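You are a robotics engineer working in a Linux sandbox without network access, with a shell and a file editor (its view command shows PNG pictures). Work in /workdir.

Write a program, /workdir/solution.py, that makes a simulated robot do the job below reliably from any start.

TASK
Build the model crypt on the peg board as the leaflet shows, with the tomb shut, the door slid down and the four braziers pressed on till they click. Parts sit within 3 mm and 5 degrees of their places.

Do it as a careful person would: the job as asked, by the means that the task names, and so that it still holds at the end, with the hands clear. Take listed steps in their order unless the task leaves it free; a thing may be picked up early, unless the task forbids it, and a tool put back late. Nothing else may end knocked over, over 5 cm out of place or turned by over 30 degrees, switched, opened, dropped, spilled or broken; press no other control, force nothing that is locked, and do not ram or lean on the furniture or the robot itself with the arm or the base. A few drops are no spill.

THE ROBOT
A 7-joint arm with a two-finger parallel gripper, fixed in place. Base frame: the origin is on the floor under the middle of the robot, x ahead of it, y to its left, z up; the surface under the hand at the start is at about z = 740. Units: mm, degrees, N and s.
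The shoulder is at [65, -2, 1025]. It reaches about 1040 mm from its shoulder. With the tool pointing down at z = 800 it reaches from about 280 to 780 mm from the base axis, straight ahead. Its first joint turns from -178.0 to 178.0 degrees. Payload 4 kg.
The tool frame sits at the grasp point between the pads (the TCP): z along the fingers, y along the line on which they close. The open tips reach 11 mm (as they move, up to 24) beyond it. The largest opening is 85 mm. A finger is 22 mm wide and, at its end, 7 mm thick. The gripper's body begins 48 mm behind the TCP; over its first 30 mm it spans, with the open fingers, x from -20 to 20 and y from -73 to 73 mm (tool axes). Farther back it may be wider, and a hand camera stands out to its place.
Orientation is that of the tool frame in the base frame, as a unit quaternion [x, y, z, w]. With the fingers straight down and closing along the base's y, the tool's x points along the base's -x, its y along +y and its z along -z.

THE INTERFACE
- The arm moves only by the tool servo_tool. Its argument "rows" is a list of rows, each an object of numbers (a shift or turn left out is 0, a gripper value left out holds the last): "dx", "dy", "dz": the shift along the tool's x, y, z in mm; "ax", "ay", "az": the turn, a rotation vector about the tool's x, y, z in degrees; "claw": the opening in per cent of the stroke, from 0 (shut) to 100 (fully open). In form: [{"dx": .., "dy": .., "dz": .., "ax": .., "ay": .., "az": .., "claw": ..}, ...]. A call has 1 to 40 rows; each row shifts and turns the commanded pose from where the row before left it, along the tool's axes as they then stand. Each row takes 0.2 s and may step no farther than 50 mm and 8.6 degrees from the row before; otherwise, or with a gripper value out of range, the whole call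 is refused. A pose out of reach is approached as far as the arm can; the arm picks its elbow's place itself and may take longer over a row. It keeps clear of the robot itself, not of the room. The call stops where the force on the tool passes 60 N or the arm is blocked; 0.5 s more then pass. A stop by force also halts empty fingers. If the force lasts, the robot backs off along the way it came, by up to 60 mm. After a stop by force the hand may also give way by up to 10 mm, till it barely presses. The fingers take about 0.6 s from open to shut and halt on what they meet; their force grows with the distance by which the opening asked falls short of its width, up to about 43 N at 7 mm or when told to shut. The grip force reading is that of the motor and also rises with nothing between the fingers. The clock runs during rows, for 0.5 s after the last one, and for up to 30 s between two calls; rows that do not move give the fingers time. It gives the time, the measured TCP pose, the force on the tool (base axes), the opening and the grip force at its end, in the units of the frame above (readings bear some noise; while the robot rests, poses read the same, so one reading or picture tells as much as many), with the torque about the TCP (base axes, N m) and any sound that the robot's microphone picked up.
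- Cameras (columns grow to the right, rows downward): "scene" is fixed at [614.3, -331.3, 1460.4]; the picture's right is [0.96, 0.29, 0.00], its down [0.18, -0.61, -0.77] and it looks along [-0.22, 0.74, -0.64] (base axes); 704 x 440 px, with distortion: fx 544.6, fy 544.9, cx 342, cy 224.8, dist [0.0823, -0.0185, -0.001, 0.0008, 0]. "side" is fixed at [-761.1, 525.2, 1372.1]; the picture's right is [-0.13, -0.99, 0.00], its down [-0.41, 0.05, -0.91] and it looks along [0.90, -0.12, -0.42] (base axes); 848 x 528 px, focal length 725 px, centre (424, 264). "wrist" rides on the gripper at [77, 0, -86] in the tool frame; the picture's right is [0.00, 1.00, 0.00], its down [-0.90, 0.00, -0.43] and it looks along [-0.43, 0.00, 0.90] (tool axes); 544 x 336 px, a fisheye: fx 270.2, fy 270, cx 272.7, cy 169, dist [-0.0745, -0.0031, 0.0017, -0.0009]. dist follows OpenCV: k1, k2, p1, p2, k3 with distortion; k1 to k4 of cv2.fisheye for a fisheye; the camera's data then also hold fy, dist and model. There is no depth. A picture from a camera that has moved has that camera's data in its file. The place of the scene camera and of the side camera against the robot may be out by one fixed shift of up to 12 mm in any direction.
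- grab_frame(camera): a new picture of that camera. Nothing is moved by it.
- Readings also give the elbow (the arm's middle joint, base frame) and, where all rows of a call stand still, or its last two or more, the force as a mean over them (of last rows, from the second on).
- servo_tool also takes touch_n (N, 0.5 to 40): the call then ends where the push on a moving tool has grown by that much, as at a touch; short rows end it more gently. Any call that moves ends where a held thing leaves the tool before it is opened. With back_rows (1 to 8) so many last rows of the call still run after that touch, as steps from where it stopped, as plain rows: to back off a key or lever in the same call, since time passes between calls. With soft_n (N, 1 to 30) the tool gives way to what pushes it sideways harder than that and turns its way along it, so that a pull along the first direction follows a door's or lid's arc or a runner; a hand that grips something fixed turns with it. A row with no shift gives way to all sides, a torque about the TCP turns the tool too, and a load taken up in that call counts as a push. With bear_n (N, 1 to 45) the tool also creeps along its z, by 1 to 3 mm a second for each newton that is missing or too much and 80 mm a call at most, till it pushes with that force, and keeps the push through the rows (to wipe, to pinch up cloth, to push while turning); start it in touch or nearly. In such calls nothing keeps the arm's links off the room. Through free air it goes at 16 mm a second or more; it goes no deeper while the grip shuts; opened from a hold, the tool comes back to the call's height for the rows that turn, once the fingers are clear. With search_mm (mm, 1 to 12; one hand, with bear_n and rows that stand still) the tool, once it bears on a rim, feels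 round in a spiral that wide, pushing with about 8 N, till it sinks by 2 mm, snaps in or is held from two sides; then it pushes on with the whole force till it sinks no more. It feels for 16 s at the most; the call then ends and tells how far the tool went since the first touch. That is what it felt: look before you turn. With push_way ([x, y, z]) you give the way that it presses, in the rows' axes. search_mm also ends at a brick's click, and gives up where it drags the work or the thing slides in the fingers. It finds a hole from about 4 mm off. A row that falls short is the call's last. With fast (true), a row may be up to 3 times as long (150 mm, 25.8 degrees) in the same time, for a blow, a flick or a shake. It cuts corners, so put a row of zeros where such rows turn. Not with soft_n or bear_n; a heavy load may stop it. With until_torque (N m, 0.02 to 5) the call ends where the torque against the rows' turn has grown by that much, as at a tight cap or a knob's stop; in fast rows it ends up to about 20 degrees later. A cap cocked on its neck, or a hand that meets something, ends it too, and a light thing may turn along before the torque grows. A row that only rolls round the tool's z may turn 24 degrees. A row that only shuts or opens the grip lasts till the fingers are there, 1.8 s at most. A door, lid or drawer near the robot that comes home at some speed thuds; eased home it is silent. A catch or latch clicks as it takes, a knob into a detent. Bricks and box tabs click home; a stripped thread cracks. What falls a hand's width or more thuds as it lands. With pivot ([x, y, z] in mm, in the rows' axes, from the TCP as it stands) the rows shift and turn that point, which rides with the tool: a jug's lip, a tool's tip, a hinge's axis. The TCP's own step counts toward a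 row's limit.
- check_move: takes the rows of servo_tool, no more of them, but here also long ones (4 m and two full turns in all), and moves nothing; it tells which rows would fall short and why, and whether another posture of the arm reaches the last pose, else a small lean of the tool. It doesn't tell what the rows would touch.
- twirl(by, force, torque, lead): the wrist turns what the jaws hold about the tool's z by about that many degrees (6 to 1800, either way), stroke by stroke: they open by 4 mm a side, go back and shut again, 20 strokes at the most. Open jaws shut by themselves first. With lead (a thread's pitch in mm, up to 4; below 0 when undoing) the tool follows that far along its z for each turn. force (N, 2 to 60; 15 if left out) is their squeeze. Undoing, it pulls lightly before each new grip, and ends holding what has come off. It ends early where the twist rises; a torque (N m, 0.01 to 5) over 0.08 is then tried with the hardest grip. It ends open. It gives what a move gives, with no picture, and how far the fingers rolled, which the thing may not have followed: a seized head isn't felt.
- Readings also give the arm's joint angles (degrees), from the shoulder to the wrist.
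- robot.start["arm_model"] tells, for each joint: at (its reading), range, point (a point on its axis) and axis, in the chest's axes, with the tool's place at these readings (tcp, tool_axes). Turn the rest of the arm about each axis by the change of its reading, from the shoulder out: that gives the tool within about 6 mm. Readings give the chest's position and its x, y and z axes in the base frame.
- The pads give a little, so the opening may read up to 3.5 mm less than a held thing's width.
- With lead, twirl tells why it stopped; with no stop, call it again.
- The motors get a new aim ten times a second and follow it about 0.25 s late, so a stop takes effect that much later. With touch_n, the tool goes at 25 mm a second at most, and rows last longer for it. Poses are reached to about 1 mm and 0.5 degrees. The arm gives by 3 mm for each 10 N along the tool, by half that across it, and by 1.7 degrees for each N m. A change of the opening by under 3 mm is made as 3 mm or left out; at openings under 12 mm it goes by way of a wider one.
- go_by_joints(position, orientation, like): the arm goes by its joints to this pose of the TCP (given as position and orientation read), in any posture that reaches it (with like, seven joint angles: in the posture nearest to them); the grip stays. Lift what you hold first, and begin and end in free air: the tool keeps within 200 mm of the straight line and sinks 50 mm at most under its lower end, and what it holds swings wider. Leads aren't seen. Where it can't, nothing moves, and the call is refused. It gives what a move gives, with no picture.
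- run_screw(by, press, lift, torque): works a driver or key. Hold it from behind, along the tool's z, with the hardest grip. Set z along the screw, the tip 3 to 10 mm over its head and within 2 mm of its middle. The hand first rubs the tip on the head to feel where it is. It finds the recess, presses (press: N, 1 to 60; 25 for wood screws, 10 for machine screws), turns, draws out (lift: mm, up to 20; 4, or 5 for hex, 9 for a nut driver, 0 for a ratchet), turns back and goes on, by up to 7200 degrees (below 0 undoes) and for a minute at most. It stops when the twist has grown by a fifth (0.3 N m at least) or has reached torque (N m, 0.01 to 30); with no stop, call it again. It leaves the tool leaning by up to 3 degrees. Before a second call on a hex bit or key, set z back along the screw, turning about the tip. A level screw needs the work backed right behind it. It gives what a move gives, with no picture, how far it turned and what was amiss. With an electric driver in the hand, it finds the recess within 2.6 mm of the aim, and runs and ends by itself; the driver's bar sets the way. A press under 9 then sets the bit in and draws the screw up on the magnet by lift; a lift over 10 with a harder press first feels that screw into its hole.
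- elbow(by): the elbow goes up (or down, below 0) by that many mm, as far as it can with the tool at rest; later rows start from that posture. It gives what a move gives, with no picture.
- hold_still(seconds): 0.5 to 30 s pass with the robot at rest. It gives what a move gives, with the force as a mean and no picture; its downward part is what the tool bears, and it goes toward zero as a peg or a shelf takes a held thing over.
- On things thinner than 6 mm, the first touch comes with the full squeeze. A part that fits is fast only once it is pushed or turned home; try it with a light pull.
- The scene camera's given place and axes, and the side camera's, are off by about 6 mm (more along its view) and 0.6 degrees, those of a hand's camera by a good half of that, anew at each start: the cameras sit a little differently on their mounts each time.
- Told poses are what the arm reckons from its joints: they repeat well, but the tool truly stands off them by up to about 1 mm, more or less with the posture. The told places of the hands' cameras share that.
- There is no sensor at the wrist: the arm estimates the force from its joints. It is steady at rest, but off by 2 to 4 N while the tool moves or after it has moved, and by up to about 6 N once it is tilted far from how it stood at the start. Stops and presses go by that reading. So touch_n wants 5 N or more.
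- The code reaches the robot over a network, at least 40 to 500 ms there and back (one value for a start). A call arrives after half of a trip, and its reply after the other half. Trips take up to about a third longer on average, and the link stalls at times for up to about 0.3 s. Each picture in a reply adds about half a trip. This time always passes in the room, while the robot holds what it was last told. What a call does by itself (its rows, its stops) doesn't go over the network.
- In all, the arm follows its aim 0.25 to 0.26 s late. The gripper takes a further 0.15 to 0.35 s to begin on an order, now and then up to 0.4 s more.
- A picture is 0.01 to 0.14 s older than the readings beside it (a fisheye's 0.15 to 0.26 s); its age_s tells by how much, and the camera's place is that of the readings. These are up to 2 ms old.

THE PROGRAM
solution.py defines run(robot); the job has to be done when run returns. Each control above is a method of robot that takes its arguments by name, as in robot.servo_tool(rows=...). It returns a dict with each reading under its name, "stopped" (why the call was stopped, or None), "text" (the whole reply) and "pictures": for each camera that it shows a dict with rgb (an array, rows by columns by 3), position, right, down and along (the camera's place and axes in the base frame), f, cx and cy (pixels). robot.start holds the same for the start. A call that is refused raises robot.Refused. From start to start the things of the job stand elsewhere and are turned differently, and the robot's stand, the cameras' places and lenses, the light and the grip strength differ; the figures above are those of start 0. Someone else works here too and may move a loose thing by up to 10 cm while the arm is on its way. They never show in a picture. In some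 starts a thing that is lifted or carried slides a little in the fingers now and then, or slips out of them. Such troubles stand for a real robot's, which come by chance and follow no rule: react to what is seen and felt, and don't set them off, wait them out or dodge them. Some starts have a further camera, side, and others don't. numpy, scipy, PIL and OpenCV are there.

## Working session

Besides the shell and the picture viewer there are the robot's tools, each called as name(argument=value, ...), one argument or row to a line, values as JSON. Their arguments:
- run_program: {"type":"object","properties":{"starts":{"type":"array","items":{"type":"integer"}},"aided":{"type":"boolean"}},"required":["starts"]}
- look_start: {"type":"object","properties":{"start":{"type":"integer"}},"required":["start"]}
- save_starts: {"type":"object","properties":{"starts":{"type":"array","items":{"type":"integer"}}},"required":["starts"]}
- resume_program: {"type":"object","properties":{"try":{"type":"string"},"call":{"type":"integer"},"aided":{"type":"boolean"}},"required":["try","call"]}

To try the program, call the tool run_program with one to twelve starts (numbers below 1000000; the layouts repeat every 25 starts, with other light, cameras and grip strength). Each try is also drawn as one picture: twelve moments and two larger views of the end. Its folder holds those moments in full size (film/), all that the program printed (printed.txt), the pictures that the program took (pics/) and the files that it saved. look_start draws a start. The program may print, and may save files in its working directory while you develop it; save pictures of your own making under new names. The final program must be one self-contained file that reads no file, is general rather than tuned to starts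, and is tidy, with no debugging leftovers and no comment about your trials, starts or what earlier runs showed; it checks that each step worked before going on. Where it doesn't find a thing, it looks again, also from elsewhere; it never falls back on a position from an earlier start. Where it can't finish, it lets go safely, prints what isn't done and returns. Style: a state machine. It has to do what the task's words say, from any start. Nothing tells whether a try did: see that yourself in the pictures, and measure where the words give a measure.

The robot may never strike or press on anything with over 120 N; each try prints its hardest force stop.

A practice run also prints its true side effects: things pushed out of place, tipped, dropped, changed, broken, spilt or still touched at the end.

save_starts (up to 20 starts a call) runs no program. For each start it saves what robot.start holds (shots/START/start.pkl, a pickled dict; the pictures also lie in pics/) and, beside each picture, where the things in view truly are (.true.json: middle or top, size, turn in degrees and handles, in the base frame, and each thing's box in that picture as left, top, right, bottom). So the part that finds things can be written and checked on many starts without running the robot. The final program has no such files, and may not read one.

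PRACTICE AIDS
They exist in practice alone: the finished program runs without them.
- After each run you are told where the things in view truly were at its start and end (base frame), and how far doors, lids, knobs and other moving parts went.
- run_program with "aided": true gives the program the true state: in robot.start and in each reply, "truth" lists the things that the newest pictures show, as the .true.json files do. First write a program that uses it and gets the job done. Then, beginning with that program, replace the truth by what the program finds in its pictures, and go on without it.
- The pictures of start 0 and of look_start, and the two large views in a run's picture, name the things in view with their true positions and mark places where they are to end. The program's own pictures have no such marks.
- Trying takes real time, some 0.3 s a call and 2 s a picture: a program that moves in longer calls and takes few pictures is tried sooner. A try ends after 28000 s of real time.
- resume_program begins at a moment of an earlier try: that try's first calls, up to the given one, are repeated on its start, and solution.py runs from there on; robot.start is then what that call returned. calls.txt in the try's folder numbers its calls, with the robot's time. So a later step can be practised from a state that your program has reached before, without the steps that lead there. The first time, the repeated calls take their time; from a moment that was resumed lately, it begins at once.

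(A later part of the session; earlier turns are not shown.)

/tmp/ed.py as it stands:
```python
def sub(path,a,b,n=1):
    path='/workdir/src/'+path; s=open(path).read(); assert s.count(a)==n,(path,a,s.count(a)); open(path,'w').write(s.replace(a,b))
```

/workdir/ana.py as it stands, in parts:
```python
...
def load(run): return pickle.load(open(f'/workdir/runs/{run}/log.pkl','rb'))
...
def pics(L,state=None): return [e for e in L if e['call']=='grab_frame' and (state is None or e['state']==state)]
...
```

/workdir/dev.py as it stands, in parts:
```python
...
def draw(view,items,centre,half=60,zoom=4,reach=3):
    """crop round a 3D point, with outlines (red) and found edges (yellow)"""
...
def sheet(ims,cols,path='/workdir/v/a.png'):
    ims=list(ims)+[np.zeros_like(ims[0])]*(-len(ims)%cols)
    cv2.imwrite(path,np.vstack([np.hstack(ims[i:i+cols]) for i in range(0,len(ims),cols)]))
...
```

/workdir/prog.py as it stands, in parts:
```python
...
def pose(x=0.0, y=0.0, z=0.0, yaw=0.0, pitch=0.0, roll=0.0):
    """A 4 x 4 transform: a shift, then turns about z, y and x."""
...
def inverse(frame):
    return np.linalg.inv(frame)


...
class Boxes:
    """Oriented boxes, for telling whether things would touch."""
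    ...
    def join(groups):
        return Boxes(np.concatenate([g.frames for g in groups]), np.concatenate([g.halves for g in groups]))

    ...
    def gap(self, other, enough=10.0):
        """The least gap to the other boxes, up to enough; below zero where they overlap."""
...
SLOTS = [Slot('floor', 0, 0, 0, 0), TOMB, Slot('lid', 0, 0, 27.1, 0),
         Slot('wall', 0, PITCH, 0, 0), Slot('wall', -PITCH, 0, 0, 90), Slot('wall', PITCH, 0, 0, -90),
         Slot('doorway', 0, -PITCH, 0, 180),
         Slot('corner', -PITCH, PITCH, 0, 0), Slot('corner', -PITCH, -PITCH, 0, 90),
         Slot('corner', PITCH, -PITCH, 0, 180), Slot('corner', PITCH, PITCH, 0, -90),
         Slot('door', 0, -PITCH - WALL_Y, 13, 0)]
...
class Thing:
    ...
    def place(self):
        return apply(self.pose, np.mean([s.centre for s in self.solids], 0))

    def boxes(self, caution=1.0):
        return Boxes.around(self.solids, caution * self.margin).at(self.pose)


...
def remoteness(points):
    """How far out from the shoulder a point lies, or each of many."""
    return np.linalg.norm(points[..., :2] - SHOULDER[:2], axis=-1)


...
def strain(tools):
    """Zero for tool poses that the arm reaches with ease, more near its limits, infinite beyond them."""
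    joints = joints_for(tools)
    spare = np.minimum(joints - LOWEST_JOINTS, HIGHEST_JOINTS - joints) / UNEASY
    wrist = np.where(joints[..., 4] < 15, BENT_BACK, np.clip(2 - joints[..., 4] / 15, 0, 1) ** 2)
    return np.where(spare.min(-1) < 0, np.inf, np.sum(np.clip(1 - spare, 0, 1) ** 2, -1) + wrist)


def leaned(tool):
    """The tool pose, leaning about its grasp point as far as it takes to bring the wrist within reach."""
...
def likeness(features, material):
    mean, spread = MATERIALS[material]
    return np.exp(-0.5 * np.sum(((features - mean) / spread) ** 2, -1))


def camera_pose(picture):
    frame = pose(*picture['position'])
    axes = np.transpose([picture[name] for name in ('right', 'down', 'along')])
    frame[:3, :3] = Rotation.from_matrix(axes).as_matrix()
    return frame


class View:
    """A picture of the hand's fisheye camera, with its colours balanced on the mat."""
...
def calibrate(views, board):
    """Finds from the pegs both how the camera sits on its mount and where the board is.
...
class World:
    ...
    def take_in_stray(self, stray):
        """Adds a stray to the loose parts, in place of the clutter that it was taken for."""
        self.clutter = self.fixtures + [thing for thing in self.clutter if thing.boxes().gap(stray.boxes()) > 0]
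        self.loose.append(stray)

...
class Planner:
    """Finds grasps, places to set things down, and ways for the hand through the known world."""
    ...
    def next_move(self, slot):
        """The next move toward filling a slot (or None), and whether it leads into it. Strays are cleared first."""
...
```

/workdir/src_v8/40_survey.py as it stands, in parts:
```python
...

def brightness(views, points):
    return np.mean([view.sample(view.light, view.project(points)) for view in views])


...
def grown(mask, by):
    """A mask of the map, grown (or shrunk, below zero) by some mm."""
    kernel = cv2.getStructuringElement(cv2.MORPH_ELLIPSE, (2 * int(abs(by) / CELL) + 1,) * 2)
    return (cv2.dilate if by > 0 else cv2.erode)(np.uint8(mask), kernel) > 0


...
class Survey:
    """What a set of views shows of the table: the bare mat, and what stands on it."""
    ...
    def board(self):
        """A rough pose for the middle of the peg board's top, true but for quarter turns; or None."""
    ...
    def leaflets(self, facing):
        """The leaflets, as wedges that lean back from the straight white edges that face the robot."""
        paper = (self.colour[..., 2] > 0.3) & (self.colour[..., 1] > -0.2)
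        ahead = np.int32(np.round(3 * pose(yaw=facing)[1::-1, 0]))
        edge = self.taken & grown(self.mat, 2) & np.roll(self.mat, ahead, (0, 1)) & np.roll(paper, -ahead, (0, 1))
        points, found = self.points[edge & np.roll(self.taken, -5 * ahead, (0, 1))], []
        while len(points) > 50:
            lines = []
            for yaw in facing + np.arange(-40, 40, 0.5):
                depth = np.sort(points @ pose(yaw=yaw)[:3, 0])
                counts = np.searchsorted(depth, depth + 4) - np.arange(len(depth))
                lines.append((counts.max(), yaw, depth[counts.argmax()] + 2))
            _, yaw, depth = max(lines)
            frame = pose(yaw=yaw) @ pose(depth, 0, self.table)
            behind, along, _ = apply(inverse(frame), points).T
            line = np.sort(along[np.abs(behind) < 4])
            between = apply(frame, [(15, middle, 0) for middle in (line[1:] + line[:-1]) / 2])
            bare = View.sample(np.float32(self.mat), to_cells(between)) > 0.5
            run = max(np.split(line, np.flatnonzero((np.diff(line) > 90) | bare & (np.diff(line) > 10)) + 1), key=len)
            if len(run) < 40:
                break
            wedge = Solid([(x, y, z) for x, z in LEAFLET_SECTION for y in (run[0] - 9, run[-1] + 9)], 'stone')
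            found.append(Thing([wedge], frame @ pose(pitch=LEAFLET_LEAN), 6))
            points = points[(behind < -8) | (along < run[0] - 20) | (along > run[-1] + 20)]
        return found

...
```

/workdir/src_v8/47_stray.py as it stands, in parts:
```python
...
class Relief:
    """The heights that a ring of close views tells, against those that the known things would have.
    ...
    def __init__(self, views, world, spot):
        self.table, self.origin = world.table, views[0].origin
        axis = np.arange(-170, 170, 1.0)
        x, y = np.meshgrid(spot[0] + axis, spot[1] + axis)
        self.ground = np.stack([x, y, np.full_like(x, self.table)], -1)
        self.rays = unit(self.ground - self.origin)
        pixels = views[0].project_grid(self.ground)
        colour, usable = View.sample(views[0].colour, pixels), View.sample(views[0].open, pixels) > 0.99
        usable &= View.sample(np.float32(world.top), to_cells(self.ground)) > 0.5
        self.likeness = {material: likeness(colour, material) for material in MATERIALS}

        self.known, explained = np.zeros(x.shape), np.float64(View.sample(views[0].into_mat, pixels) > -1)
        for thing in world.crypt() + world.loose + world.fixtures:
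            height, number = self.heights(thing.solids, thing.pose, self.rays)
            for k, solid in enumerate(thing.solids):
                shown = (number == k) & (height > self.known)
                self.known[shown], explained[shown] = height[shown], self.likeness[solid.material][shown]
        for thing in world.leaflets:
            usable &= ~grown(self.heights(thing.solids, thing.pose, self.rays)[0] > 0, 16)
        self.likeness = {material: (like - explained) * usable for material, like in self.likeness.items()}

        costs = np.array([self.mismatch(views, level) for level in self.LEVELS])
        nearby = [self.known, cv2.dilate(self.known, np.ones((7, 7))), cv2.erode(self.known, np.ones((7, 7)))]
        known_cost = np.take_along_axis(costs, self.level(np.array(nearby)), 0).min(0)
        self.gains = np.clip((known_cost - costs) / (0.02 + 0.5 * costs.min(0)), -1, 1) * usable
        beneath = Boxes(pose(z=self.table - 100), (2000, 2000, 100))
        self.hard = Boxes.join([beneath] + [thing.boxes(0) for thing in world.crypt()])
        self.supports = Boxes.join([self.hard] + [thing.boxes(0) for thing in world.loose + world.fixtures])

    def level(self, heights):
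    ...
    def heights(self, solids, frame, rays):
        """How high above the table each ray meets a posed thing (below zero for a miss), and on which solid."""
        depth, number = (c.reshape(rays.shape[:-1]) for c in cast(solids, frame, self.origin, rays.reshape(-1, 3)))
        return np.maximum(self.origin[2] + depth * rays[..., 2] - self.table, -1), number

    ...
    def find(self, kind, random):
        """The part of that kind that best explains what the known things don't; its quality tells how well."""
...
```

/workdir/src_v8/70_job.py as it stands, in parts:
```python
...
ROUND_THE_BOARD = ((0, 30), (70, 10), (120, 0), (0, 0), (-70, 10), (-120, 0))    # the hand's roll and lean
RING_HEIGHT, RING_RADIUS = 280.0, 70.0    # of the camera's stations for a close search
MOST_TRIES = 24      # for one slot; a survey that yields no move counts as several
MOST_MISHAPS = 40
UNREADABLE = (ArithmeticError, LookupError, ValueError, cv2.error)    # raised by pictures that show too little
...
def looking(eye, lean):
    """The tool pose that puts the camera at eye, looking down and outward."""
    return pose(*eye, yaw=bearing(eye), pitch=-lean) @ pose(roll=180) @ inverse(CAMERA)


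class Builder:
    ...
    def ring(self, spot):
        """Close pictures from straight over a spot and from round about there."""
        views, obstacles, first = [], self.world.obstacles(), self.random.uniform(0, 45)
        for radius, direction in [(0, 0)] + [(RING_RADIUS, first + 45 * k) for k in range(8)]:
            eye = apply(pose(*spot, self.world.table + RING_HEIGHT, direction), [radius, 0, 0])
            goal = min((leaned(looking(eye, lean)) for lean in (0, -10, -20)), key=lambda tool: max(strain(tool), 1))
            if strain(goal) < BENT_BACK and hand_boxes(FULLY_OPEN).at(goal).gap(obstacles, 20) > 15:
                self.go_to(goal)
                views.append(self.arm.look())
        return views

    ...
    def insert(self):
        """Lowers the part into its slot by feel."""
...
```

View /workdir/v/a.png

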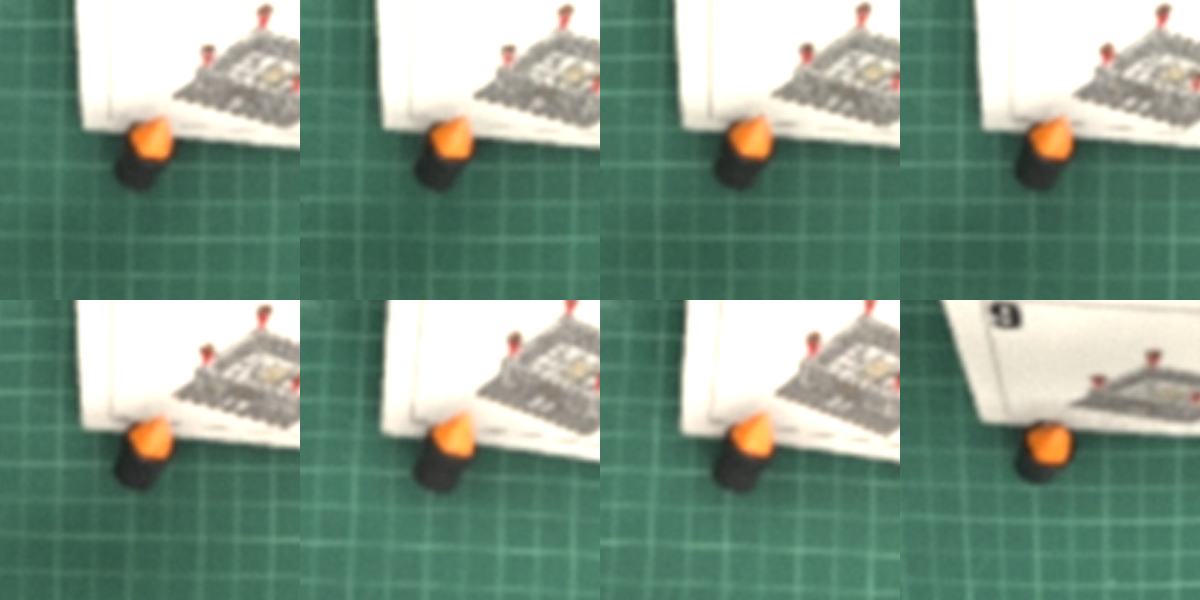

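```bash
cd /workdir; cat > /tmp/e9.py <<'EOF'
import sys; sys.path.insert(0,'/tmp')
from ed import sub
sub('47_stray.py',"""        for thing in world.leaflets:
            usable &= ~grown(self.heights(thing.solids, thing.pose, self.rays)[0] > 0, 16)
""","""        for thing in world.leaflets:    # only the foot counts, against which a part may lean
            height = self.heights(thing.solids, thing.pose, self.rays)[0]
            printed = grown(height > 0, 16)
            explained[printed] = np.maximum(explained, is_paper(colour) + self.likeness['stone'])[printed].clip(0, 1)
            self.known = np.maximum(self.known, height)
            usable &= ~grown(height > 50, 16)
""")
sub('47_stray.py',"""        self.supports = Boxes.join([self.hard] + [thing.boxes(0) for thing in world.loose + world.fixtures])
""","""        self.supports = Boxes.join([self.hard] + [t.boxes(0) for t in world.loose + world.fixtures + world.leaflets])
""")
sub('40_survey.py',"""        paper = (self.colour[..., 2] > 0.3) & (self.colour[..., 1] > -0.2)
        ahead = np.int32(np.round(3 * pose(yaw=facing)[1::-1, 0]))
""","""        paper, ahead = is_paper(self.colour), np.int32(np.round(3 * pose(yaw=facing)[1::-1, 0]))
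""")
sub('40_survey.py',"""def brightness(views, points):
""","""def is_paper(colour):
    return (colour[..., 2] > 0.3) & (colour[..., 1] > -0.2)


def brightness(views, points):
""")
sub('70_job.py',"""            goal = min((leaned(looking(eye, lean)) for lean in (0, -10, -20)), key=lambda tool: max(strain(tool), 1))
""","""            if remoteness(eye) < NEAREST_STATION:
                continue
            goal = min((leaned(looking(eye, lean)) for lean in (0, -10, -20)), key=lambda tool: max(strain(tool), 1))
""")
sub('70_job.py',"""RING_HEIGHT, RING_RADIUS = 280.0, 70.0    # of the camera's stations for a close search
""","""RING_HEIGHT, RING_RADIUS = 280.0, 70.0    # of the camera's stations for a close search
NEAREST_STATION = 300.0                   # to the shoulder
""")
EOF
python /tmp/e9.py; awk 'length>120{print FILENAME": "FNR}' src/*.py
cat > /tmp/d2.py <<'EOF'
import sys,glob,json,pickle; sys.path.insert(0,'/workdir')
from ana import *
run='034_start204'
mount=pics(load('033_start45'))[0]['mount']
F=sorted(glob.glob(f'/workdir/runs/{run}/pics/*_wrist.json'),key=lambda f:int(f.split('/')[-1].split('_')[0]))[1:]
J=[json.load(open(f)) for f in F]; N=[int(f.split('/')[-1].split('_')[0]) for f in F]
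def V(k,corr):
    p=dict(J[k]); p['rgb']=cv2.imread(F[k][:-4]+'png')[...,::-1].copy()
    return View(p,camera_pose(p)@inverse(mount),85,corr)
vs=[V(k,np.eye(4)) for k in range(19)]
corr,_=calibrate(vs,Survey(vs[:13],740.).board())
W=pickle.load(open(f'/tmp/W_{run}.pkl','rb')); W.loose=[]
ks=[k for k in range(len(J)) if abs(J[k]['position'][2]-1020)<10 and np.hypot(J[k]['position'][0]-545,J[k]['position'][1]-508)<85]
groups=np.split(ks,np.flatnonzero(np.diff(ks)>1)+1); print([(N[g[0]],len(g)) for g in groups])
if sys.argv[1]=='1': print([(N[k],np.round(J[k]['position']).tolist()) for k in range(len(J)) if N[k]>1100 and abs(J[k]['position'][2]-1020)>10 and abs(J[k]['position'][2]-1155)>12])
ims=[]; rnd=np.random.default_rng(0)
for g in [g for g in groups if len(g)>4][int(sys.argv[1])::2][:2]:
    views=[V(k,corr) for k in g]; R=Relief(views,W,np.array(J[g[0]]['position'][:2]))
    s=R.find('brazier',rnd); print(N[g[0]],'q %.2f'%s.quality,s.place.round(),s.pose[:3,2].round(2),'leafgap',s.boxes(0).gap(W.leaflets[0].boxes(0)))
    ims+=[draw(v,[(s.solids,s.pose)],s.place,40,3) for v in views[:8:2]]
    W2=pickle.load(open(f'/tmp/W_{run}.pkl','rb')); W2.loose=[]; W2.take_in_stray(s); t=time.time()
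    m,d=Planner(W2).next_move(next(x for x in SLOTS if x not in W2.built))
    print(m and (m.cost,m.grasp.width,m.grasp.opening,(s.pose@m.grasp.entry)[:3,1:].T.round(2)),time.time()-t)
    if len(ims)==4: print('others',[(k,round(R.find(k,rnd).quality,2)) for k in ('lid','wall','door')])
if sys.argv[1]=='0': sheet(ims,4)
EOF
(timeout 150 python /tmp/d2.py 1 > /tmp/o1.txt 2>&1 &) ; timeout 150 python /tmp/d2.py 0 > /tmp/o2.txt 2>&1; sleep 3; cat /tmp/o2.txt; echo ----; cat /tmp/o1.txt
```

```text
----
```

View /workdir/v/a.png

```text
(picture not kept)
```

```bash
cd /workdir; export OMP_NUM_THREADS=1 OPENBLAS_NUM_THREADS=1; sed -i "s/\[int(sys.argv\[1\])::2\]\[:2\]/[int(sys.argv[1])::2][:1]/; s/^    if len(ims)==4: print('others'.*//; s/^    W2=pickle/    sheet(ims,4,'\/workdir\/v\/a%s.png'%sys.argv[1]); print('t',time.process_time()); W2=pickle/" /tmp/d2.py; (timeout 80 python -u /tmp/d2.py 1 > /tmp/o1.txt 2>&1 &) ; timeout 80 python -u /tmp/d2.py 0 > /tmp/o2.txt 2>&1; sleep 1; cat /tmp/o2.txt; echo ----; cat /tmp/o1.txt; uptime
```

```text
[(512, 9), (611, 9), (722, 1), (736, 10), (819, 2), (836, 9), (936, 2), (952, 9), (1021, 1), (1035, 10), (1103, 1), (1117, 10), (1186, 2), (1202, 9), (1268, 2), (1284, 9)]
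512 q 1.38 [551. 512. 755.] [0.64 0.2  0.74] leafgap -4.041662093157669
t 46.460304883
(np.float64(11.134577212841013), 18, 39.75, array([[  0.54,  -0.84,   0.  ],
       [  0.32,   0.21,  -0.92],
       [538.8 , 504.41, 773.2 ]])) 6.651482105255127
----
[(512, 9), (611, 9), (722, 1), (736, 10), (819, 2), (836, 9), (936, 2), (952, 9), (1021, 1), (1035, 10), (1103, 1), (1117, 10), (1186, 2), (1202, 9), (1268, 2), (1284, 9)]
[(1303, [128.0, 565.0, 934.0]), (1306, [136.0, 568.0, 833.0]), (1309, [700.0, 80.0, 929.0])]
611 q 1.34 [552. 512. 754.] [0.61 0.21 0.76] leafgap -4.592983104579304
t 44.905052564
(np.float64(11.513566163087045), 18, 39.75, array([[  0.56,  -0.83,   0.  ],
       [  0.32,   0.22,  -0.92],
       [539.96, 504.  , 772.31]])) 6.355264186859131
 06:43:05 up 20:57,  0 users,  load average: 1.86, 1.38, 0.92
```

View /workdir/v/a0.png

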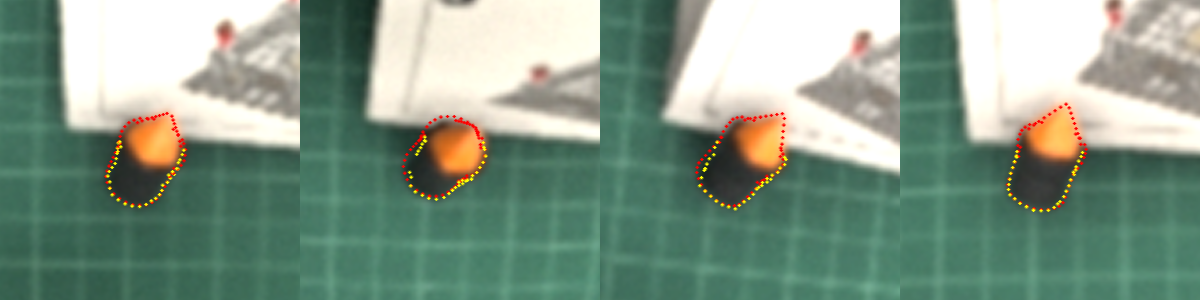

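```bash
cd /workdir; export OMP_NUM_THREADS=1 OPENBLAS_NUM_THREADS=1; cat > /tmp/e10.py <<'EOF'
import sys; sys.path.insert(0,'/tmp')
from ed import sub
sub('47_stray.py',"""        for thing in world.leaflets:    # only the foot counts, against which a part may lean
            height = self.heights(thing.solids, thing.pose, self.rays)[0]
            printed = grown(height > 0, 16)
            explained[printed] = np.maximum(explained, is_paper(colour) + self.likeness['stone'])[printed].clip(0, 1)
            self.known = np.maximum(self.known, height)
            usable &= ~grown(height > 50, 16)
""","""        for thing in world.leaflets:    # at its foot, what is neither paper nor grey print may be a leaning part
            height = self.heights(thing.solids, thing.pose, self.rays)[0]
            printed = grown(height > 0, 16) & (is_paper(colour) | (self.likeness['stone'] > 0.3))
            usable &= ~printed & ~grown(height > 50, 16)
            self.known = np.maximum(self.known, height)
""")
EOF
python /tmp/e10.py; awk 'length>120{print FILENAME": "FNR}' src/*.py; python -c "import dev"; sed "s/s=R.find('brazier',rnd); print/print([(k,round(R.find(k,rnd).quality,2)) for k in ('wall','lid')]); sys.exit(); print/" /tmp/d2.py > /tmp/d3.py; (timeout 100 python -u /tmp/d3.py 0 > /tmp/o1.txt 2>&1 &) ; timeout 100 python -u /tmp/d2.py 0 > /tmp/o2.txt 2>&1; sleep 12; tail -5 /tmp/o2.txt; echo ----; tail -2 /tmp/o1.txt; rm -rf src_v9; cp -r src src_v9; python build.py final; cp solution.py final_v9.py
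```

```text
512 q 1.38 [552. 512. 755.] [0.63 0.19 0.75] leafgap -4.343172831445997
t 44.599748363
(np.float64(11.495842601031477), 18, 39.75, array([[  0.53,  -0.85,   0.  ],
       [  0.32,   0.2 ,  -0.92],
       [538.9 , 504.52, 772.44]])) 5.516459226608276
----
[(512, 9), (611, 9), (722, 1), (736, 10), (819, 2), (836, 9), (936, 2), (952, 9), (1021, 1), (1035, 10), (1103, 1), (1117, 10), (1186, 2), (1202, 9), (1268, 2), (1284, 9)]
[('wall', np.float64(0.06)), ('lid', np.float64(0.32))]
```

run_program(
  starts=[208,209,210,211,212,213,214,215,216,217],
)

```text
start 208: the program ran to its end; ended at 1267 s after 511 calls; force stops 0; side effects: none; picture: runs/035_start208/film.png
truly, at the start (base frame, mm): peg board middle [401.0, 347.0, 752.0], turned -135.0 degrees; pegged floor tile middle [561.0, 94.0, 749.0], turned -151.0 degrees; crypt wall tile middle [305.0, 530.0, 771.0], turned -86.0 degrees; crypt wall tile middle [419.0, 578.0, 771.0], turned 172.0 degrees; crypt wall tile middle [770.0, 307.0, 771.0], turned -162.0 degrees; grooved doorway tile middle [578.0, 294.0, 766.0], turned 18.0 degrees; crypt corner tile middle [434.0, 788.0, 777.0], turned 92.0 degrees; crypt corner tile middle [532.0, 183.0, 777.0], turned 76.0 degrees; crypt corner tile middle [661.0, 185.0, 777.0], turned -142.0 degrees; crypt corner tile middle [246.0, 688.0, 777.0], turned 63.0 degrees; model tomb middle [165.0, 473.0, 749.0], turned -58.0 degrees; tomb lid middle [510.0, 453.0, 746.0], turned -95.0 degrees; model plank door middle [243.0, 490.0, 769.0], turned -43.0 degrees; model brazier middle [181.0, 532.0, 749.0], turned -73.0 degrees; model brazier middle [376.0, 144.0, 749.0], turned 36.0 degrees; model brazier middle [283.0, 261.0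, 749.0], turned -83.0 degrees
truly, at the end (base frame, mm): peg board middle [401.0, 347.0, 752.0], turned -135.0 degrees; pegged floor tile middle [405.0, 343.0, 763.0], turned -135.0 degrees; crypt wall tile middle [442.0, 306.0, 785.0], turned -134.0 degrees; crypt wall tile middle [441.0, 380.0, 785.0], turned -45.0 degrees; crypt wall tile middle [368.0, 306.0, 785.0], turned 135.0 degrees; grooved doorway tile middle [368.0, 379.0, 780.0], turned 45.0 degrees; crypt corner tile middle [405.0, 269.0, 791.0], turned 133.0 degrees; crypt corner tile middle [332.0, 342.0, 791.0], turned 44.0 degrees; crypt corner tile middle [478.0, 343.0, 791.0], turned -135.0 degrees; crypt corner tile middle [405.0, 416.0, 791.0], turned -45.0 degrees; model tomb middle [405.0, 343.0, 776.0], turned -135.0 degrees; tomb lid middle [405.0, 343.0, 788.0], turned -134.0 degrees; model plank door middle [354.0, 394.0, 792.0], turned -134.0 degrees; model brazier middle [405.0, 440.0, 836.0], turned 157.0 degrees; model brazier middle [308.0, 342.0, 836.0], turned -161.0 degrees; model brazier middle [404.0, 245.0, 836.0], turned -94.0 degrees
The crypt is built.

start 209: the program ran to its end; ended at 1250 s after 529 calls; force stops 0; side effects: none; picture: runs/035_start209/film.png
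truly, at the start (base frame, mm): peg board middle [523.0, 385.0, 752.0], turned -53.0 degrees; pegged floor tile middle [601.0, 146.0, 749.0], turned 10.0 degrees; crypt wall tile middle [394.0, 663.0, 771.0], turned -141.0 degrees; crypt wall tile middle [432.0, 254.0, 771.0], turned 30.0 degrees; crypt wall tile middle [720.0, 175.0, 771.0], turned 128.0 degrees; grooved doorway tile middle [668.0, 87.0, 766.0], turned -145.0 degrees; crypt corner tile middle [414.0, 517.0, 777.0], turned -96.0 degrees; crypt corner tile middle [772.0, 275.0, 777.0], turned 21.0 degrees; crypt corner tile middle [648.0, 282.0, 777.0], turned 103.0 degrees; crypt corner tile middle [261.0, 563.0, 777.0], turned -148.0 degrees; model tomb middle [238.0, 379.0, 749.0], turned 77.0 degrees; tomb lid middle [588.0, 24.0, 746.0], turned -67.0 degrees; model plank door middle [336.0, 308.0, 769.0], turned -47.0 degrees; model brazier middle [463.0, 100.0, 749.0], turned -170.0 degrees; model brazier middle [254.0, 277.0, 749.0], turned 124.0 degrees; model brazier middle [592.0, 240.0, 749.0], turned 180.0 degrees
truly, at the end (base frame, mm): peg board middle [520.0, 380.0, 752.0], turned -52.0 degrees; pegged floor tile middle [525.0, 384.0, 763.0], turned -52.0 degrees; crypt wall tile middle [557.0, 343.0, 785.0], turned -142.0 degrees; crypt wall tile middle [494.0, 425.0, 785.0], turned 38.0 degrees; crypt wall tile middle [566.0, 415.0, 785.0], turned -53.0 degrees; grooved doorway tile middle [484.0, 352.0, 780.0], turned 128.0 degrees; crypt corner tile middle [534.0, 457.0, 791.0], turned -53.0 degrees; crypt corner tile middle [598.0, 374.0, 791.0], turned -142.0 degrees; crypt corner tile middle [516.0, 311.0, 791.0], turned 128.0 degrees; crypt corner tile middle [452.0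, 393.0, 791.0], turned 37.0 degrees; model tomb middle [526.0, 384.0, 776.0], turned -52.0 degrees; tomb lid middle [526.0, 384.0, 788.0], turned -52.0 degrees; model plank door middle [469.0, 340.0, 792.0], turned 127.0 degrees; model brazier middle [429.0, 397.0, 836.0], turned 169.0 degrees; model brazier middle [537.0, 480.0, 836.0], turned -167.0 degrees; model brazier middle [622.0, 371.0, 836.0], turned -69.0 degrees
Recovering from a mishap: Dropped in CARRY.
Recovering from a mishap: Dropped in GRIP.
The crypt is built.

start 210: the program ran to its end; ended at 839 s after 421 calls; force stops 0; side effects: none; picture: runs/035_start210/film.png
truly, at the start (base frame, mm): peg board middle [443.0, 335.0, 752.0], turned -53.0 degrees; pegged floor tile middle [774.0, 210.0, 749.0], turned -26.0 degrees; crypt wall tile middle [386.0, 553.0, 771.0], turned 56.0 degrees; crypt wall tile middle [216.0, 368.0, 771.0], turned -83.0 degrees; crypt wall tile middle [799.0, 301.0, 771.0], turned -116.0 degrees; grooved doorway tile middle [490.0, 96.0, 766.0], turned -80.0 degrees; crypt corner tile middle [418.0, 686.0, 777.0], turned -66.0 degrees; crypt corner tile middle [685.0, 325.0, 777.0], turned -15.0 degrees; crypt corner tile middle [573.0, 155.0, 777.0], turned 120.0 degrees; crypt corner tile middle [293.0, 519.0, 777.0], turned 47.0 degrees; model tomb middle [288.0, 665.0, 749.0], turned -129.0 degrees; tomb lid middle [647.0, 187.0, 746.0], turned 71.0 degrees; model plank door middle [279.0, 421.0, 769.0], turned -67.0 degrees; model brazier middle [591.0, 280.0, 749.0], turned -67.0 degrees; model brazier middle [166.0, 461.0, 749.0], turned -167.0 degrees; model brazier middle [561.0, -14.0, 749.0], turned -112.0 degrees
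truly, at the end (base frame, mm): peg board middle [443.0, 335.0, 752.0], turned -53.0 degrees; pegged floor tile middle [448.0, 339.0, 763.0], turned -53.0 degrees; crypt wall tile middle [417.0, 380.0, 785.0], turned 37.0 degrees; crypt wall tile middle [489.0, 370.0, 785.0], turned -53.0 degrees; crypt wall tile middle [479.0, 297.0, 785.0], turned -143.0 degrees; grooved doorway tile middle [406.0, 308.0, 780.0], turned 127.0 degrees; crypt corner tile middle [520.0, 328.0, 791.0], turned -143.0 degrees; crypt corner tile middle [437.0, 266.0, 791.0], turned 126.0 degrees; crypt corner tile middle [375.0, 349.0, 791.0], turned 36.0 degrees; crypt corner tile middle [458.0, 411.0, 791.0], turned -53.0 degrees; model tomb middle [448.0, 339.0, 776.0], turned -54.0 degrees; tomb lid middle [448.0, 339.0, 788.0], turned 126.0 degrees; model plank door middle [390.0, 296.0, 792.0], turned -53.0 degrees; model brazier middle [544.0, 325.0, 836.0], turned -43.0 degrees; model brazier middle [462.0, 435.0, 836.0], turned 166.0 degrees; model brazier middle [433.0, 242.0, 836.0], turned -86.0 degrees
Recovering from a mishap: Dropped in GRIP.
Recovering from a mishap: Dropped in GRIP.
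The crypt is built.

start 211: the program ran to its end; ended at 834 s after 405 calls; force stops 0; side effects: none; picture: runs/035_start211/film.png
truly, at the start (base frame, mm): peg board middle [669.0, 333.0, 752.0], turned 45.0 degrees; pegged floor tile middle [907.0, 179.0, 749.0], turned 54.0 degrees; crypt wall tile middle [511.0, 401.0, 771.0], turned 48.0 degrees; crypt wall tile middle [552.0, 499.0, 771.0], turned 164.0 degrees; crypt wall tile middle [812.0, 207.0, 771.0], turned -158.0 degrees; grooved doorway tile middle [805.0, 79.0, 766.0], turned -40.0 degrees; crypt corner tile middle [503.0, 172.0, 777.0], turned -15.0 degrees; crypt corner tile middle [630.0, 159.0, 777.0], turned -98.0 degrees; crypt corner tile middle [694.0, -1.0, 777.0], turned -152.0 degrees; crypt corner tile middle [426.0, 497.0, 777.0], turned -76.0 degrees; model tomb middle [448.0, 657.0, 749.0], turned -99.0 degrees; tomb lid middle [649.0, 63.0, 746.0], turned 2.0 degrees; model plank door middle [425.0, 367.0, 769.0], turned -45.0 degrees; model brazier middle [457.0, 304.0, 749.0], turned -82.0 degrees; model brazier middle [355.0, 408.0, 749.0], turned 105.0 degrees; model brazier middle [772.0, 18.0, 749.0], turned 95.0 degrees
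truly, at the end (base frame, mm): peg board middle [669.0, 333.0, 752.0], turned 45.0 degrees; pegged floor tile middle [665.0, 337.0, 763.0], turned 45.0 degrees; crypt wall tile middle [629.0, 374.0, 785.0], turned 45.0 degrees; crypt wall tile middle [629.0, 300.0, 785.0], turned 135.0 degrees; crypt wall tile middle [702.0, 373.0, 785.0], turned -45.0 degrees; grooved doorway tile middle [702.0, 300.0, 780.0], turned -135.0 degrees; crypt corner tile middle [591.0, 337.0, 791.0], turned 44.0 degrees; crypt corner tile middle [739.0, 337.0, 791.0], turned -135.0 degrees; crypt corner tile middle [665.0, 263.0, 791.0], turned 135.0 degrees; crypt corner tile middle [665.0, 411.0, 791.0], turned -45.0 degrees; model tomb middle [666.0, 337.0, 776.0], turned -135.0 degrees; tomb lid middle [665.0, 337.0, 788.0], turned 45.0 degrees; model plank door middle [716.0, 286.0, 792.0], turned -135.0 degrees; model brazier middle [567.0, 337.0, 836.0], turned 127.0 degrees; model brazier middle [665.0, 239.0, 836.0], turned -83.0 degrees; model brazier middle [665.0, 434.0, 836.0], turned -101.0 degrees
The crypt is built.

start 212: the program ran to its end; ended at 881 s after 396 calls; force stops 0; side effects: none; picture: runs/035_start212/film.png
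truly, at the start (base frame, mm): peg board middle [553.0, 255.0, 752.0], turned -50.0 degrees; pegged floor tile middle [643.0, -45.0, 749.0], turned 158.0 degrees; crypt wall tile middle [381.0, 630.0, 771.0], turned 27.0 degrees; crypt wall tile middle [336.0, 206.0, 771.0], turned 132.0 degrees; crypt wall tile middle [929.0, 239.0, 771.0], turned -49.0 degrees; grooved doorway tile middle [865.0, 198.0, 766.0], turned 41.0 degrees; crypt corner tile middle [299.0, 450.0, 777.0], turned 152.0 degrees; crypt corner tile middle [751.0, 188.0, 777.0], turned -127.0 degrees; crypt corner tile middle [538.0, 44.0, 777.0], turned -137.0 degrees; crypt corner tile middle [256.0, 339.0, 777.0], turned 59.0 degrees; model tomb middle [448.0, 117.0, 749.0], turned -176.0 degrees; tomb lid middle [720.0, 127.0, 746.0], turned -129.0 degrees; model plank door middle [431.0, 419.0, 769.0], turned -12.0 degrees; model brazier middle [613.0, 394.0, 749.0], turned -145.0 degrees; model brazier middle [613.0, 49.0, 749.0], turned 150.0 degrees; model brazier middle [650.0, 129.0, 749.0], turned 164.0 degrees
truly, at the end (base frame, mm): peg board middle [553.0, 255.0, 752.0], turned -50.0 degrees; pegged floor tile middle [557.0, 259.0, 763.0], turned -50.0 degrees; crypt wall tile middle [524.0, 299.0, 785.0], turned 40.0 degrees; crypt wall tile middle [597.0, 292.0, 785.0], turned -50.0 degrees; crypt wall tile middle [590.0, 219.0, 785.0], turned -139.0 degrees; grooved doorway tile middle [517.0, 226.0, 780.0], turned 130.0 degrees; crypt corner tile middle [484.0, 265.0, 791.0], turned 40.0 degrees; crypt corner tile middle [631.0, 252.0, 791.0], turned -140.0 degrees; crypt corner tile middle [564.0, 332.0, 791.0], turned -50.0 degrees; crypt corner tile middle [550.0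, 186.0, 791.0], turned 130.0 degrees; model tomb middle [557.0, 259.0, 776.0], turned -50.0 degrees; tomb lid middle [557.0, 258.0, 788.0], turned 130.0 degrees; model plank door middle [501.0, 213.0, 792.0], turned -50.0 degrees; model brazier middle [654.0, 250.0, 836.0], turned -123.0 degrees; model brazier middle [460.0, 267.0, 836.0], turned -59.0 degrees; model brazier middle [566.0, 356.0, 836.0], turned -101.0 degrees
The crypt is built.

start 213: the program ran to its end; ended at 900 s after 360 calls; force stops 0; side effects: none; picture: runs/035_start213/film.png
truly, at the start (base frame, mm): peg board middle [530.0, 270.0, 752.0], turned -138.0 degrees; pegged floor tile middle [684.0, 187.0, 749.0], turned -71.0 degrees; crypt wall tile middle [595.0, 428.0, 771.0], turned 95.0 degrees; crypt wall tile middle [304.0, 457.0, 771.0], turned -13.0 degrees; crypt wall tile middle [870.0, 191.0, 771.0], turned -132.0 degrees; grooved doorway tile middle [560.0, 13.0, 766.0], turned 52.0 degrees; crypt corner tile middle [304.0, 587.0, 777.0], turned -133.0 degrees; crypt corner tile middle [738.0, 287.0, 777.0], turned 2.0 degrees; crypt corner tile middle [642.0, 93.0, 777.0], turned -80.0 degrees; crypt corner tile middle [522.0, 550.0, 777.0], turned 168.0 degrees; model tomb middle [453.0, 439.0, 749.0], turned 129.0 degrees; tomb lid middle [733.0, 108.0, 746.0], turned -42.0 degrees; model plank door middle [385.0, 383.0, 769.0], turned -80.0 degrees; model brazier middle [298.0, 351.0, 749.0], turned 49.0 degrees; model brazier middle [335.0, 235.0, 749.0], turned -5.0 degrees; model brazier middle [640.0, 355.0, 749.0], turned -4.0 degrees
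truly, at the end (base frame, mm): peg board middle [530.0, 270.0, 752.0], turned -138.0 degrees; pegged floor tile middle [534.0, 266.0, 763.0], turned -137.0 degrees; crypt wall tile middle [573.0, 301.0, 785.0], turned -48.0 degrees; crypt wall tile middle [569.0, 227.0, 785.0], turned -138.0 degrees; crypt wall tile middle [496.0, 231.0, 785.0], turned 133.0 degrees; grooved doorway tile middle [499.0, 304.0, 780.0], turned 42.0 degrees; crypt corner tile middle [608.0, 263.0, 791.0], turned -138.0 degrees; crypt corner tile middle [531.0, 192.0, 791.0], turned 132.0 degrees; crypt corner tile middle [538.0, 339.0, 791.0], turned -48.0 degrees; crypt corner tile middle [461.0, 269.0, 791.0], turned 42.0 degrees; model tomb middle [534.0, 266.0, 776.0], turned 43.0 degrees; tomb lid middle [534.0, 266.0, 788.0], turned 43.0 degrees; model plank door middle [486.0, 319.0, 792.0], turned -138.0 degrees; model brazier middle [539.0, 363.0, 836.0], turned 164.0 degrees; model brazier middle [437.0, 270.0, 836.0], turned 174.0 degrees; model brazier middle [530.0, 169.0, 836.0], turned -103.0 degrees
The crypt is built.

start 214: the program ran to its end; ended at 857 s after 381 calls; force stops 0; side effects: none; picture: runs/035_start214/film.png
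truly, at the start (base frame, mm): peg board middle [503.0, 315.0, 752.0], turned -45.0 degrees; pegged floor tile middle [603.0, 129.0, 749.0], turned 20.0 degrees; crypt wall tile middle [382.0, 612.0, 771.0], turned -161.0 degrees; crypt wall tile middle [414.0, 430.0, 771.0], turned -138.0 degrees; crypt wall tile middle [672.0, 226.0, 771.0], turned 17.0 degrees; grooved doorway tile middle [420.0, 157.0, 766.0], turned 177.0 degrees; crypt corner tile middle [454.0, 558.0, 777.0], turned 144.0 degrees; crypt corner tile middle [734.0, 295.0, 777.0], turned -83.0 degrees; crypt corner tile middle [709.0, 110.0, 777.0], turned -155.0 degrees; crypt corner tile middle [352.0, 484.0, 777.0], turned 133.0 degrees; model tomb middle [191.0, 399.0, 749.0], turned 21.0 degrees; tomb lid middle [604.0, -5.0, 746.0], turned 111.0 degrees; model plank door middle [349.0, 378.0, 769.0], turned -49.0 degrees; model brazier middle [294.0, 315.0, 749.0], turned 139.0 degrees; model brazier middle [579.0, 456.0, 749.0], turned 81.0 degrees; model brazier middle [521.0, 40.0, 749.0], turned -12.0 degrees
truly, at the end (base frame, mm): peg board middle [503.0, 314.0, 752.0], turned -45.0 degrees; pegged floor tile middle [507.0, 318.0, 763.0], turned -44.0 degrees; crypt wall tile middle [544.0, 282.0, 785.0], turned -135.0 degrees; crypt wall tile middle [543.0, 356.0, 785.0], turned -44.0 degrees; crypt wall tile middle [470.0, 355.0, 785.0], turned 45.0 degrees; grooved doorway tile middle [470.0, 281.0, 780.0], turned 137.0 degrees; crypt corner tile middle [506.0, 392.0, 791.0], turned -45.0 degrees; crypt corner tile middle [580.0, 319.0, 791.0], turned -133.0 degrees; crypt corner tile middle [507.0, 245.0, 791.0], turned 136.0 degrees; crypt corner tile middle [433.0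, 318.0, 791.0], turned 47.0 degrees; model tomb middle [508.0, 318.0, 776.0], turned -44.0 degrees; tomb lid middle [508.0, 318.0, 788.0], turned 136.0 degrees; model plank door middle [457.0, 267.0, 792.0], turned -43.0 degrees; model brazier middle [410.0, 317.0, 836.0], turned -46.0 degrees; model brazier middle [604.0, 320.0, 836.0], turned -81.0 degrees; model brazier middle [508.0, 221.0, 836.0], turned -66.0 degrees
The crypt is built.

start 215: the program ran to its end; ended at 857 s after 386 calls; force stops 0; side effects: none; picture: runs/035_start215/film.png
truly, at the start (base frame, mm): peg board middle [413.0, 356.0, 752.0], turned -45.0 degrees; pegged floor tile middle [492.0, 190.0, 749.0], turned 23.0 degrees; crypt wall tile middle [318.0, 668.0, 771.0], turned -152.0 degrees; crypt wall tile middle [216.0, 339.0, 771.0], turned 89.0 degrees; crypt wall tile middle [654.0, 222.0, 771.0], turned 32.0 degrees; grooved doorway tile middle [603.0, 159.0, 766.0], turned 106.0 degrees; crypt corner tile middle [215.0, 657.0, 777.0], turned -143.0 degrees; crypt corner tile middle [597.0, 292.0, 777.0], turned -91.0 degrees; crypt corner tile middle [404.0, 91.0, 777.0], turned -40.0 degrees; crypt corner tile middle [269.0, 574.0, 777.0], turned 127.0 degrees; model tomb middle [182.0, 418.0, 749.0], turned -156.0 degrees; tomb lid middle [519.0, 36.0, 746.0], turned 153.0 degrees; model plank door middle [227.0, 471.0, 769.0], turned -42.0 degrees; model brazier middle [143.0, 375.0, 749.0], turned -71.0 degrees; model brazier middle [124.0, 471.0, 749.0], turned 73.0 degrees; model brazier middle [273.0, 236.0, 749.0], turned 166.0 degrees
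truly, at the end (base frame, mm): peg board middle [412.0, 356.0, 752.0], turned -45.0 degrees; pegged floor tile middle [417.0, 361.0, 763.0], turned -45.0 degrees; crypt wall tile middle [453.0, 324.0, 785.0], turned -135.0 degrees; crypt wall tile middle [454.0, 397.0, 785.0], turned -46.0 degrees; crypt wall tile middle [380.0, 397.0, 785.0], turned 45.0 degrees; grooved doorway tile middle [379.0, 324.0, 780.0], turned 135.0 degrees; crypt corner tile middle [490.0, 360.0, 791.0], turned -135.0 degrees; crypt corner tile middle [417.0, 434.0, 791.0], turned -45.0 degrees; crypt corner tile middle [416.0, 287.0, 791.0], turned 135.0 degrees; crypt corner tile middle [343.0, 361.0, 791.0], turned 45.0 degrees; model tomb middle [417.0, 360.0, 776.0], turned -45.0 degrees; tomb lid middle [418.0, 360.0, 788.0], turned 135.0 degrees; model plank door middle [365.0, 309.0, 792.0], turned 135.0 degrees; model brazier middle [417.0, 458.0, 836.0], turned 170.0 degrees; model brazier middle [514.0, 360.0, 836.0], turned -40.0 degrees; model brazier middle [319.0, 361.0, 836.0], turned 169.0 degrees
Recovering from a mishap: Blocked in GRIP.
The crypt is built.

start 216: the program ran to its end; ended at 1291 s after 546 calls; force stops 0; side effects: none; picture: runs/035_start216/film.png
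truly, at the start (base frame, mm): peg board middle [590.0, 321.0, 752.0], turned -45.0 degrees; pegged floor tile middle [711.0, 178.0, 749.0], turned -144.0 degrees; crypt wall tile middle [464.0, 170.0, 771.0], turned -40.0 degrees; crypt wall tile middle [346.0, 352.0, 771.0], turned 155.0 degrees; crypt wall tile middle [868.0, 164.0, 771.0], turned -80.0 degrees; grooved doorway tile middle [638.0, 147.0, 766.0], turned -141.0 degrees; crypt corner tile middle [430.0, 475.0, 777.0], turned -118.0 degrees; crypt corner tile middle [783.0, 307.0, 777.0], turned 58.0 degrees; crypt corner tile middle [800.0, 214.0, 777.0], turned -27.0 degrees; crypt corner tile middle [544.0, 520.0, 777.0], turned -145.0 degrees; model tomb middle [320.0, 488.0, 749.0], turned 34.0 degrees; tomb lid middle [559.0, 157.0, 746.0], turned 143.0 degrees; model plank door middle [422.0, 273.0, 769.0], turned -7.0 degrees; model brazier middle [302.0, 429.0, 749.0], turned 59.0 degrees; model brazier middle [693.0, 83.0, 749.0], turned 31.0 degrees; model brazier middle [452.0, 367.0, 749.0], turned -81.0 degrees
truly, at the end (base frame, mm): peg board middle [590.0, 321.0, 752.0], turned -45.0 degrees; pegged floor tile middle [594.0, 325.0, 763.0], turned -45.0 degrees; crypt wall tile middle [558.0, 362.0, 785.0], turned 45.0 degrees; crypt wall tile middle [630.0, 362.0, 785.0], turned -45.0 degrees; crypt wall tile middle [631.0, 288.0, 785.0], turned -135.0 degrees; grooved doorway tile middle [557.0, 288.0, 780.0], turned 135.0 degrees; crypt corner tile middle [594.0, 399.0, 791.0], turned -46.0 degrees; crypt corner tile middle [668.0, 325.0, 791.0], turned -135.0 degrees; crypt corner tile middle [520.0, 325.0, 791.0], turned 45.0 degrees; crypt corner tile middle [594.0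, 252.0, 791.0], turned 135.0 degrees; model tomb middle [594.0, 325.0, 776.0], turned -45.0 degrees; tomb lid middle [595.0, 324.0, 788.0], turned -45.0 degrees; model plank door middle [544.0, 274.0, 792.0], turned 135.0 degrees; model brazier middle [692.0, 325.0, 836.0], turned -63.0 degrees; model brazier middle [594.0, 423.0, 836.0], turned -82.0 degrees; model brazier middle [594.0, 228.0, 836.0], turned -157.0 degrees
Recovering from a mishap: Dropped in GRIP.
Recovering from a mishap: Dropped in GRIP.
Recovering from a mishap: Dropped in GRIP.
The crypt is built.

start 217: the program ran to its end; ended at 1678 s after 740 calls; force stops 0; side effects: none; picture: runs/035_start217/film.png
truly, at the start (base frame, mm): peg board middle [627.0, 229.0, 752.0], turned -49.0 degrees; pegged floor tile middle [811.0, 73.0, 749.0], turned 90.0 degrees; crypt wall tile middle [493.0, 352.0, 771.0], turned -54.0 degrees; crypt wall tile middle [463.0, 587.0, 771.0], turned 82.0 degrees; crypt wall tile middle [931.0, 203.0, 771.0], turned -36.0 degrees; grooved doorway tile middle [660.0, -76.0, 766.0], turned -96.0 degrees; crypt corner tile middle [288.0, 347.0, 777.0], turned -113.0 degrees; crypt corner tile middle [676.0, 60.0, 777.0], turned -167.0 degrees; crypt corner tile middle [550.0, 29.0, 777.0], turned 31.0 degrees; crypt corner tile middle [392.0, 508.0, 777.0], turned 23.0 degrees; model tomb middle [320.0, 221.0, 749.0], turned 162.0 degrees; tomb lid middle [445.0, 181.0, 746.0], turned -175.0 degrees; model plank door middle [431.0, 298.0, 769.0], turned -63.0 degrees; model brazier middle [512.0, 499.0, 749.0], turned -178.0 degrees; model brazier middle [552.0, 391.0, 749.0], turned -179.0 degrees; model brazier middle [779.0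, 182.0, 749.0], turned 168.0 degrees
truly, at the end (base frame, mm): peg board middle [627.0, 229.0, 752.0], turned -49.0 degrees; pegged floor tile middle [631.0, 233.0, 763.0], turned -49.0 degrees; crypt wall tile middle [670.0, 267.0, 785.0], turned -49.0 degrees; crypt wall tile middle [597.0, 272.0, 785.0], turned 41.0 degrees; crypt wall tile middle [665.0, 194.0, 785.0], turned -138.0 degrees; grooved doorway tile middle [592.0, 199.0, 780.0], turned 131.0 degrees; crypt corner tile middle [558.0, 238.0, 791.0], turned 42.0 degrees; crypt corner tile middle [704.0, 228.0, 791.0], turned -139.0 degrees; crypt corner tile middle [626.0, 161.0, 791.0], turned 132.0 degrees; crypt corner tile middle [636.0, 306.0, 791.0], turned -49.0 degrees; model tomb middle [631.0, 232.0, 776.0], turned 132.0 degrees; tomb lid middle [631.0, 232.0, 788.0], turned -48.0 degrees; model plank door middle [577.0, 186.0, 792.0], turned 131.0 degrees; model brazier middle [638.0, 330.0, 836.0], turned -91.0 degrees; model brazier middle [627.0, 293.0, 776.0], turned 159.0 degrees; model brazier middle [625.0, 137.0, 836.0], turned -107.0 degrees
Recovering from a mishap: Dropped in CARRY.
Recovering from a mishap: Dropped in PRESS.
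Not in place: 1 x brazier
```

```bash
cd /workdir; ls runs/035_start208 runs/035_start208/film; cat > /tmp/d4.py <<'EOF'
import sys,glob,json; sys.path.insert(0,'/workdir')
from ana import *
mount=pics(load('033_start45'))[0]['mount']
B={208:(405,343),209:(525,384),210:(448,339),211:(665,337),212:(557,259),213:(534,266),214:(507,318),215:(417,361),216:(594,325),217:(631,233)}
ims=[]
for s,(x,y) in B.items():
    F=sorted(glob.glob(f'/workdir/runs/035_start{s}/pics/*_wrist.json'),key=lambda f:int(f.split('/')[-1].split('_')[0]))
    J=[json.load(open(f)) for f in F]
    near=[k for k in range(len(F)) if np.hypot(J[k]['position'][0]-x,J[k]['position'][1]-y)<260 and J[k]['position'][2]<1100]
    for k in (near[-6],near[-1]):
        p=dict(J[k]); p['rgb']=cv2.imread(F[k][:-4]+'png')[...,::-1].copy()
        im=draw(View(p,camera_pose(p)@inverse(mount),85,np.eye(4)),[],np.array([x,y,800.]),135,3); cv2.putText(im,str(s),(4,18),0,0.6,(0,255,255),2); ims.append(im)
sheet(ims,5)
EOF
python /tmp/d4.py; tail -30 runs/035_start217/calls.txt | head -3
```

```text
runs/035_start208:
calls.txt
film
film.png
pics
printed.txt
solution.py

runs/035_start208/film:
00_0s.png
01_37s.png
02_105s.png
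03_154s.png
04_227s.png
05_323s.png
06_400s.png
07_556s.png
08_764s.png
09_956s.png
10_1116s.png
11_1267s.png
711 1590.2 s grab_frame
712 1591.7 s servo_tool
713 1591.9 s grab_frame
```

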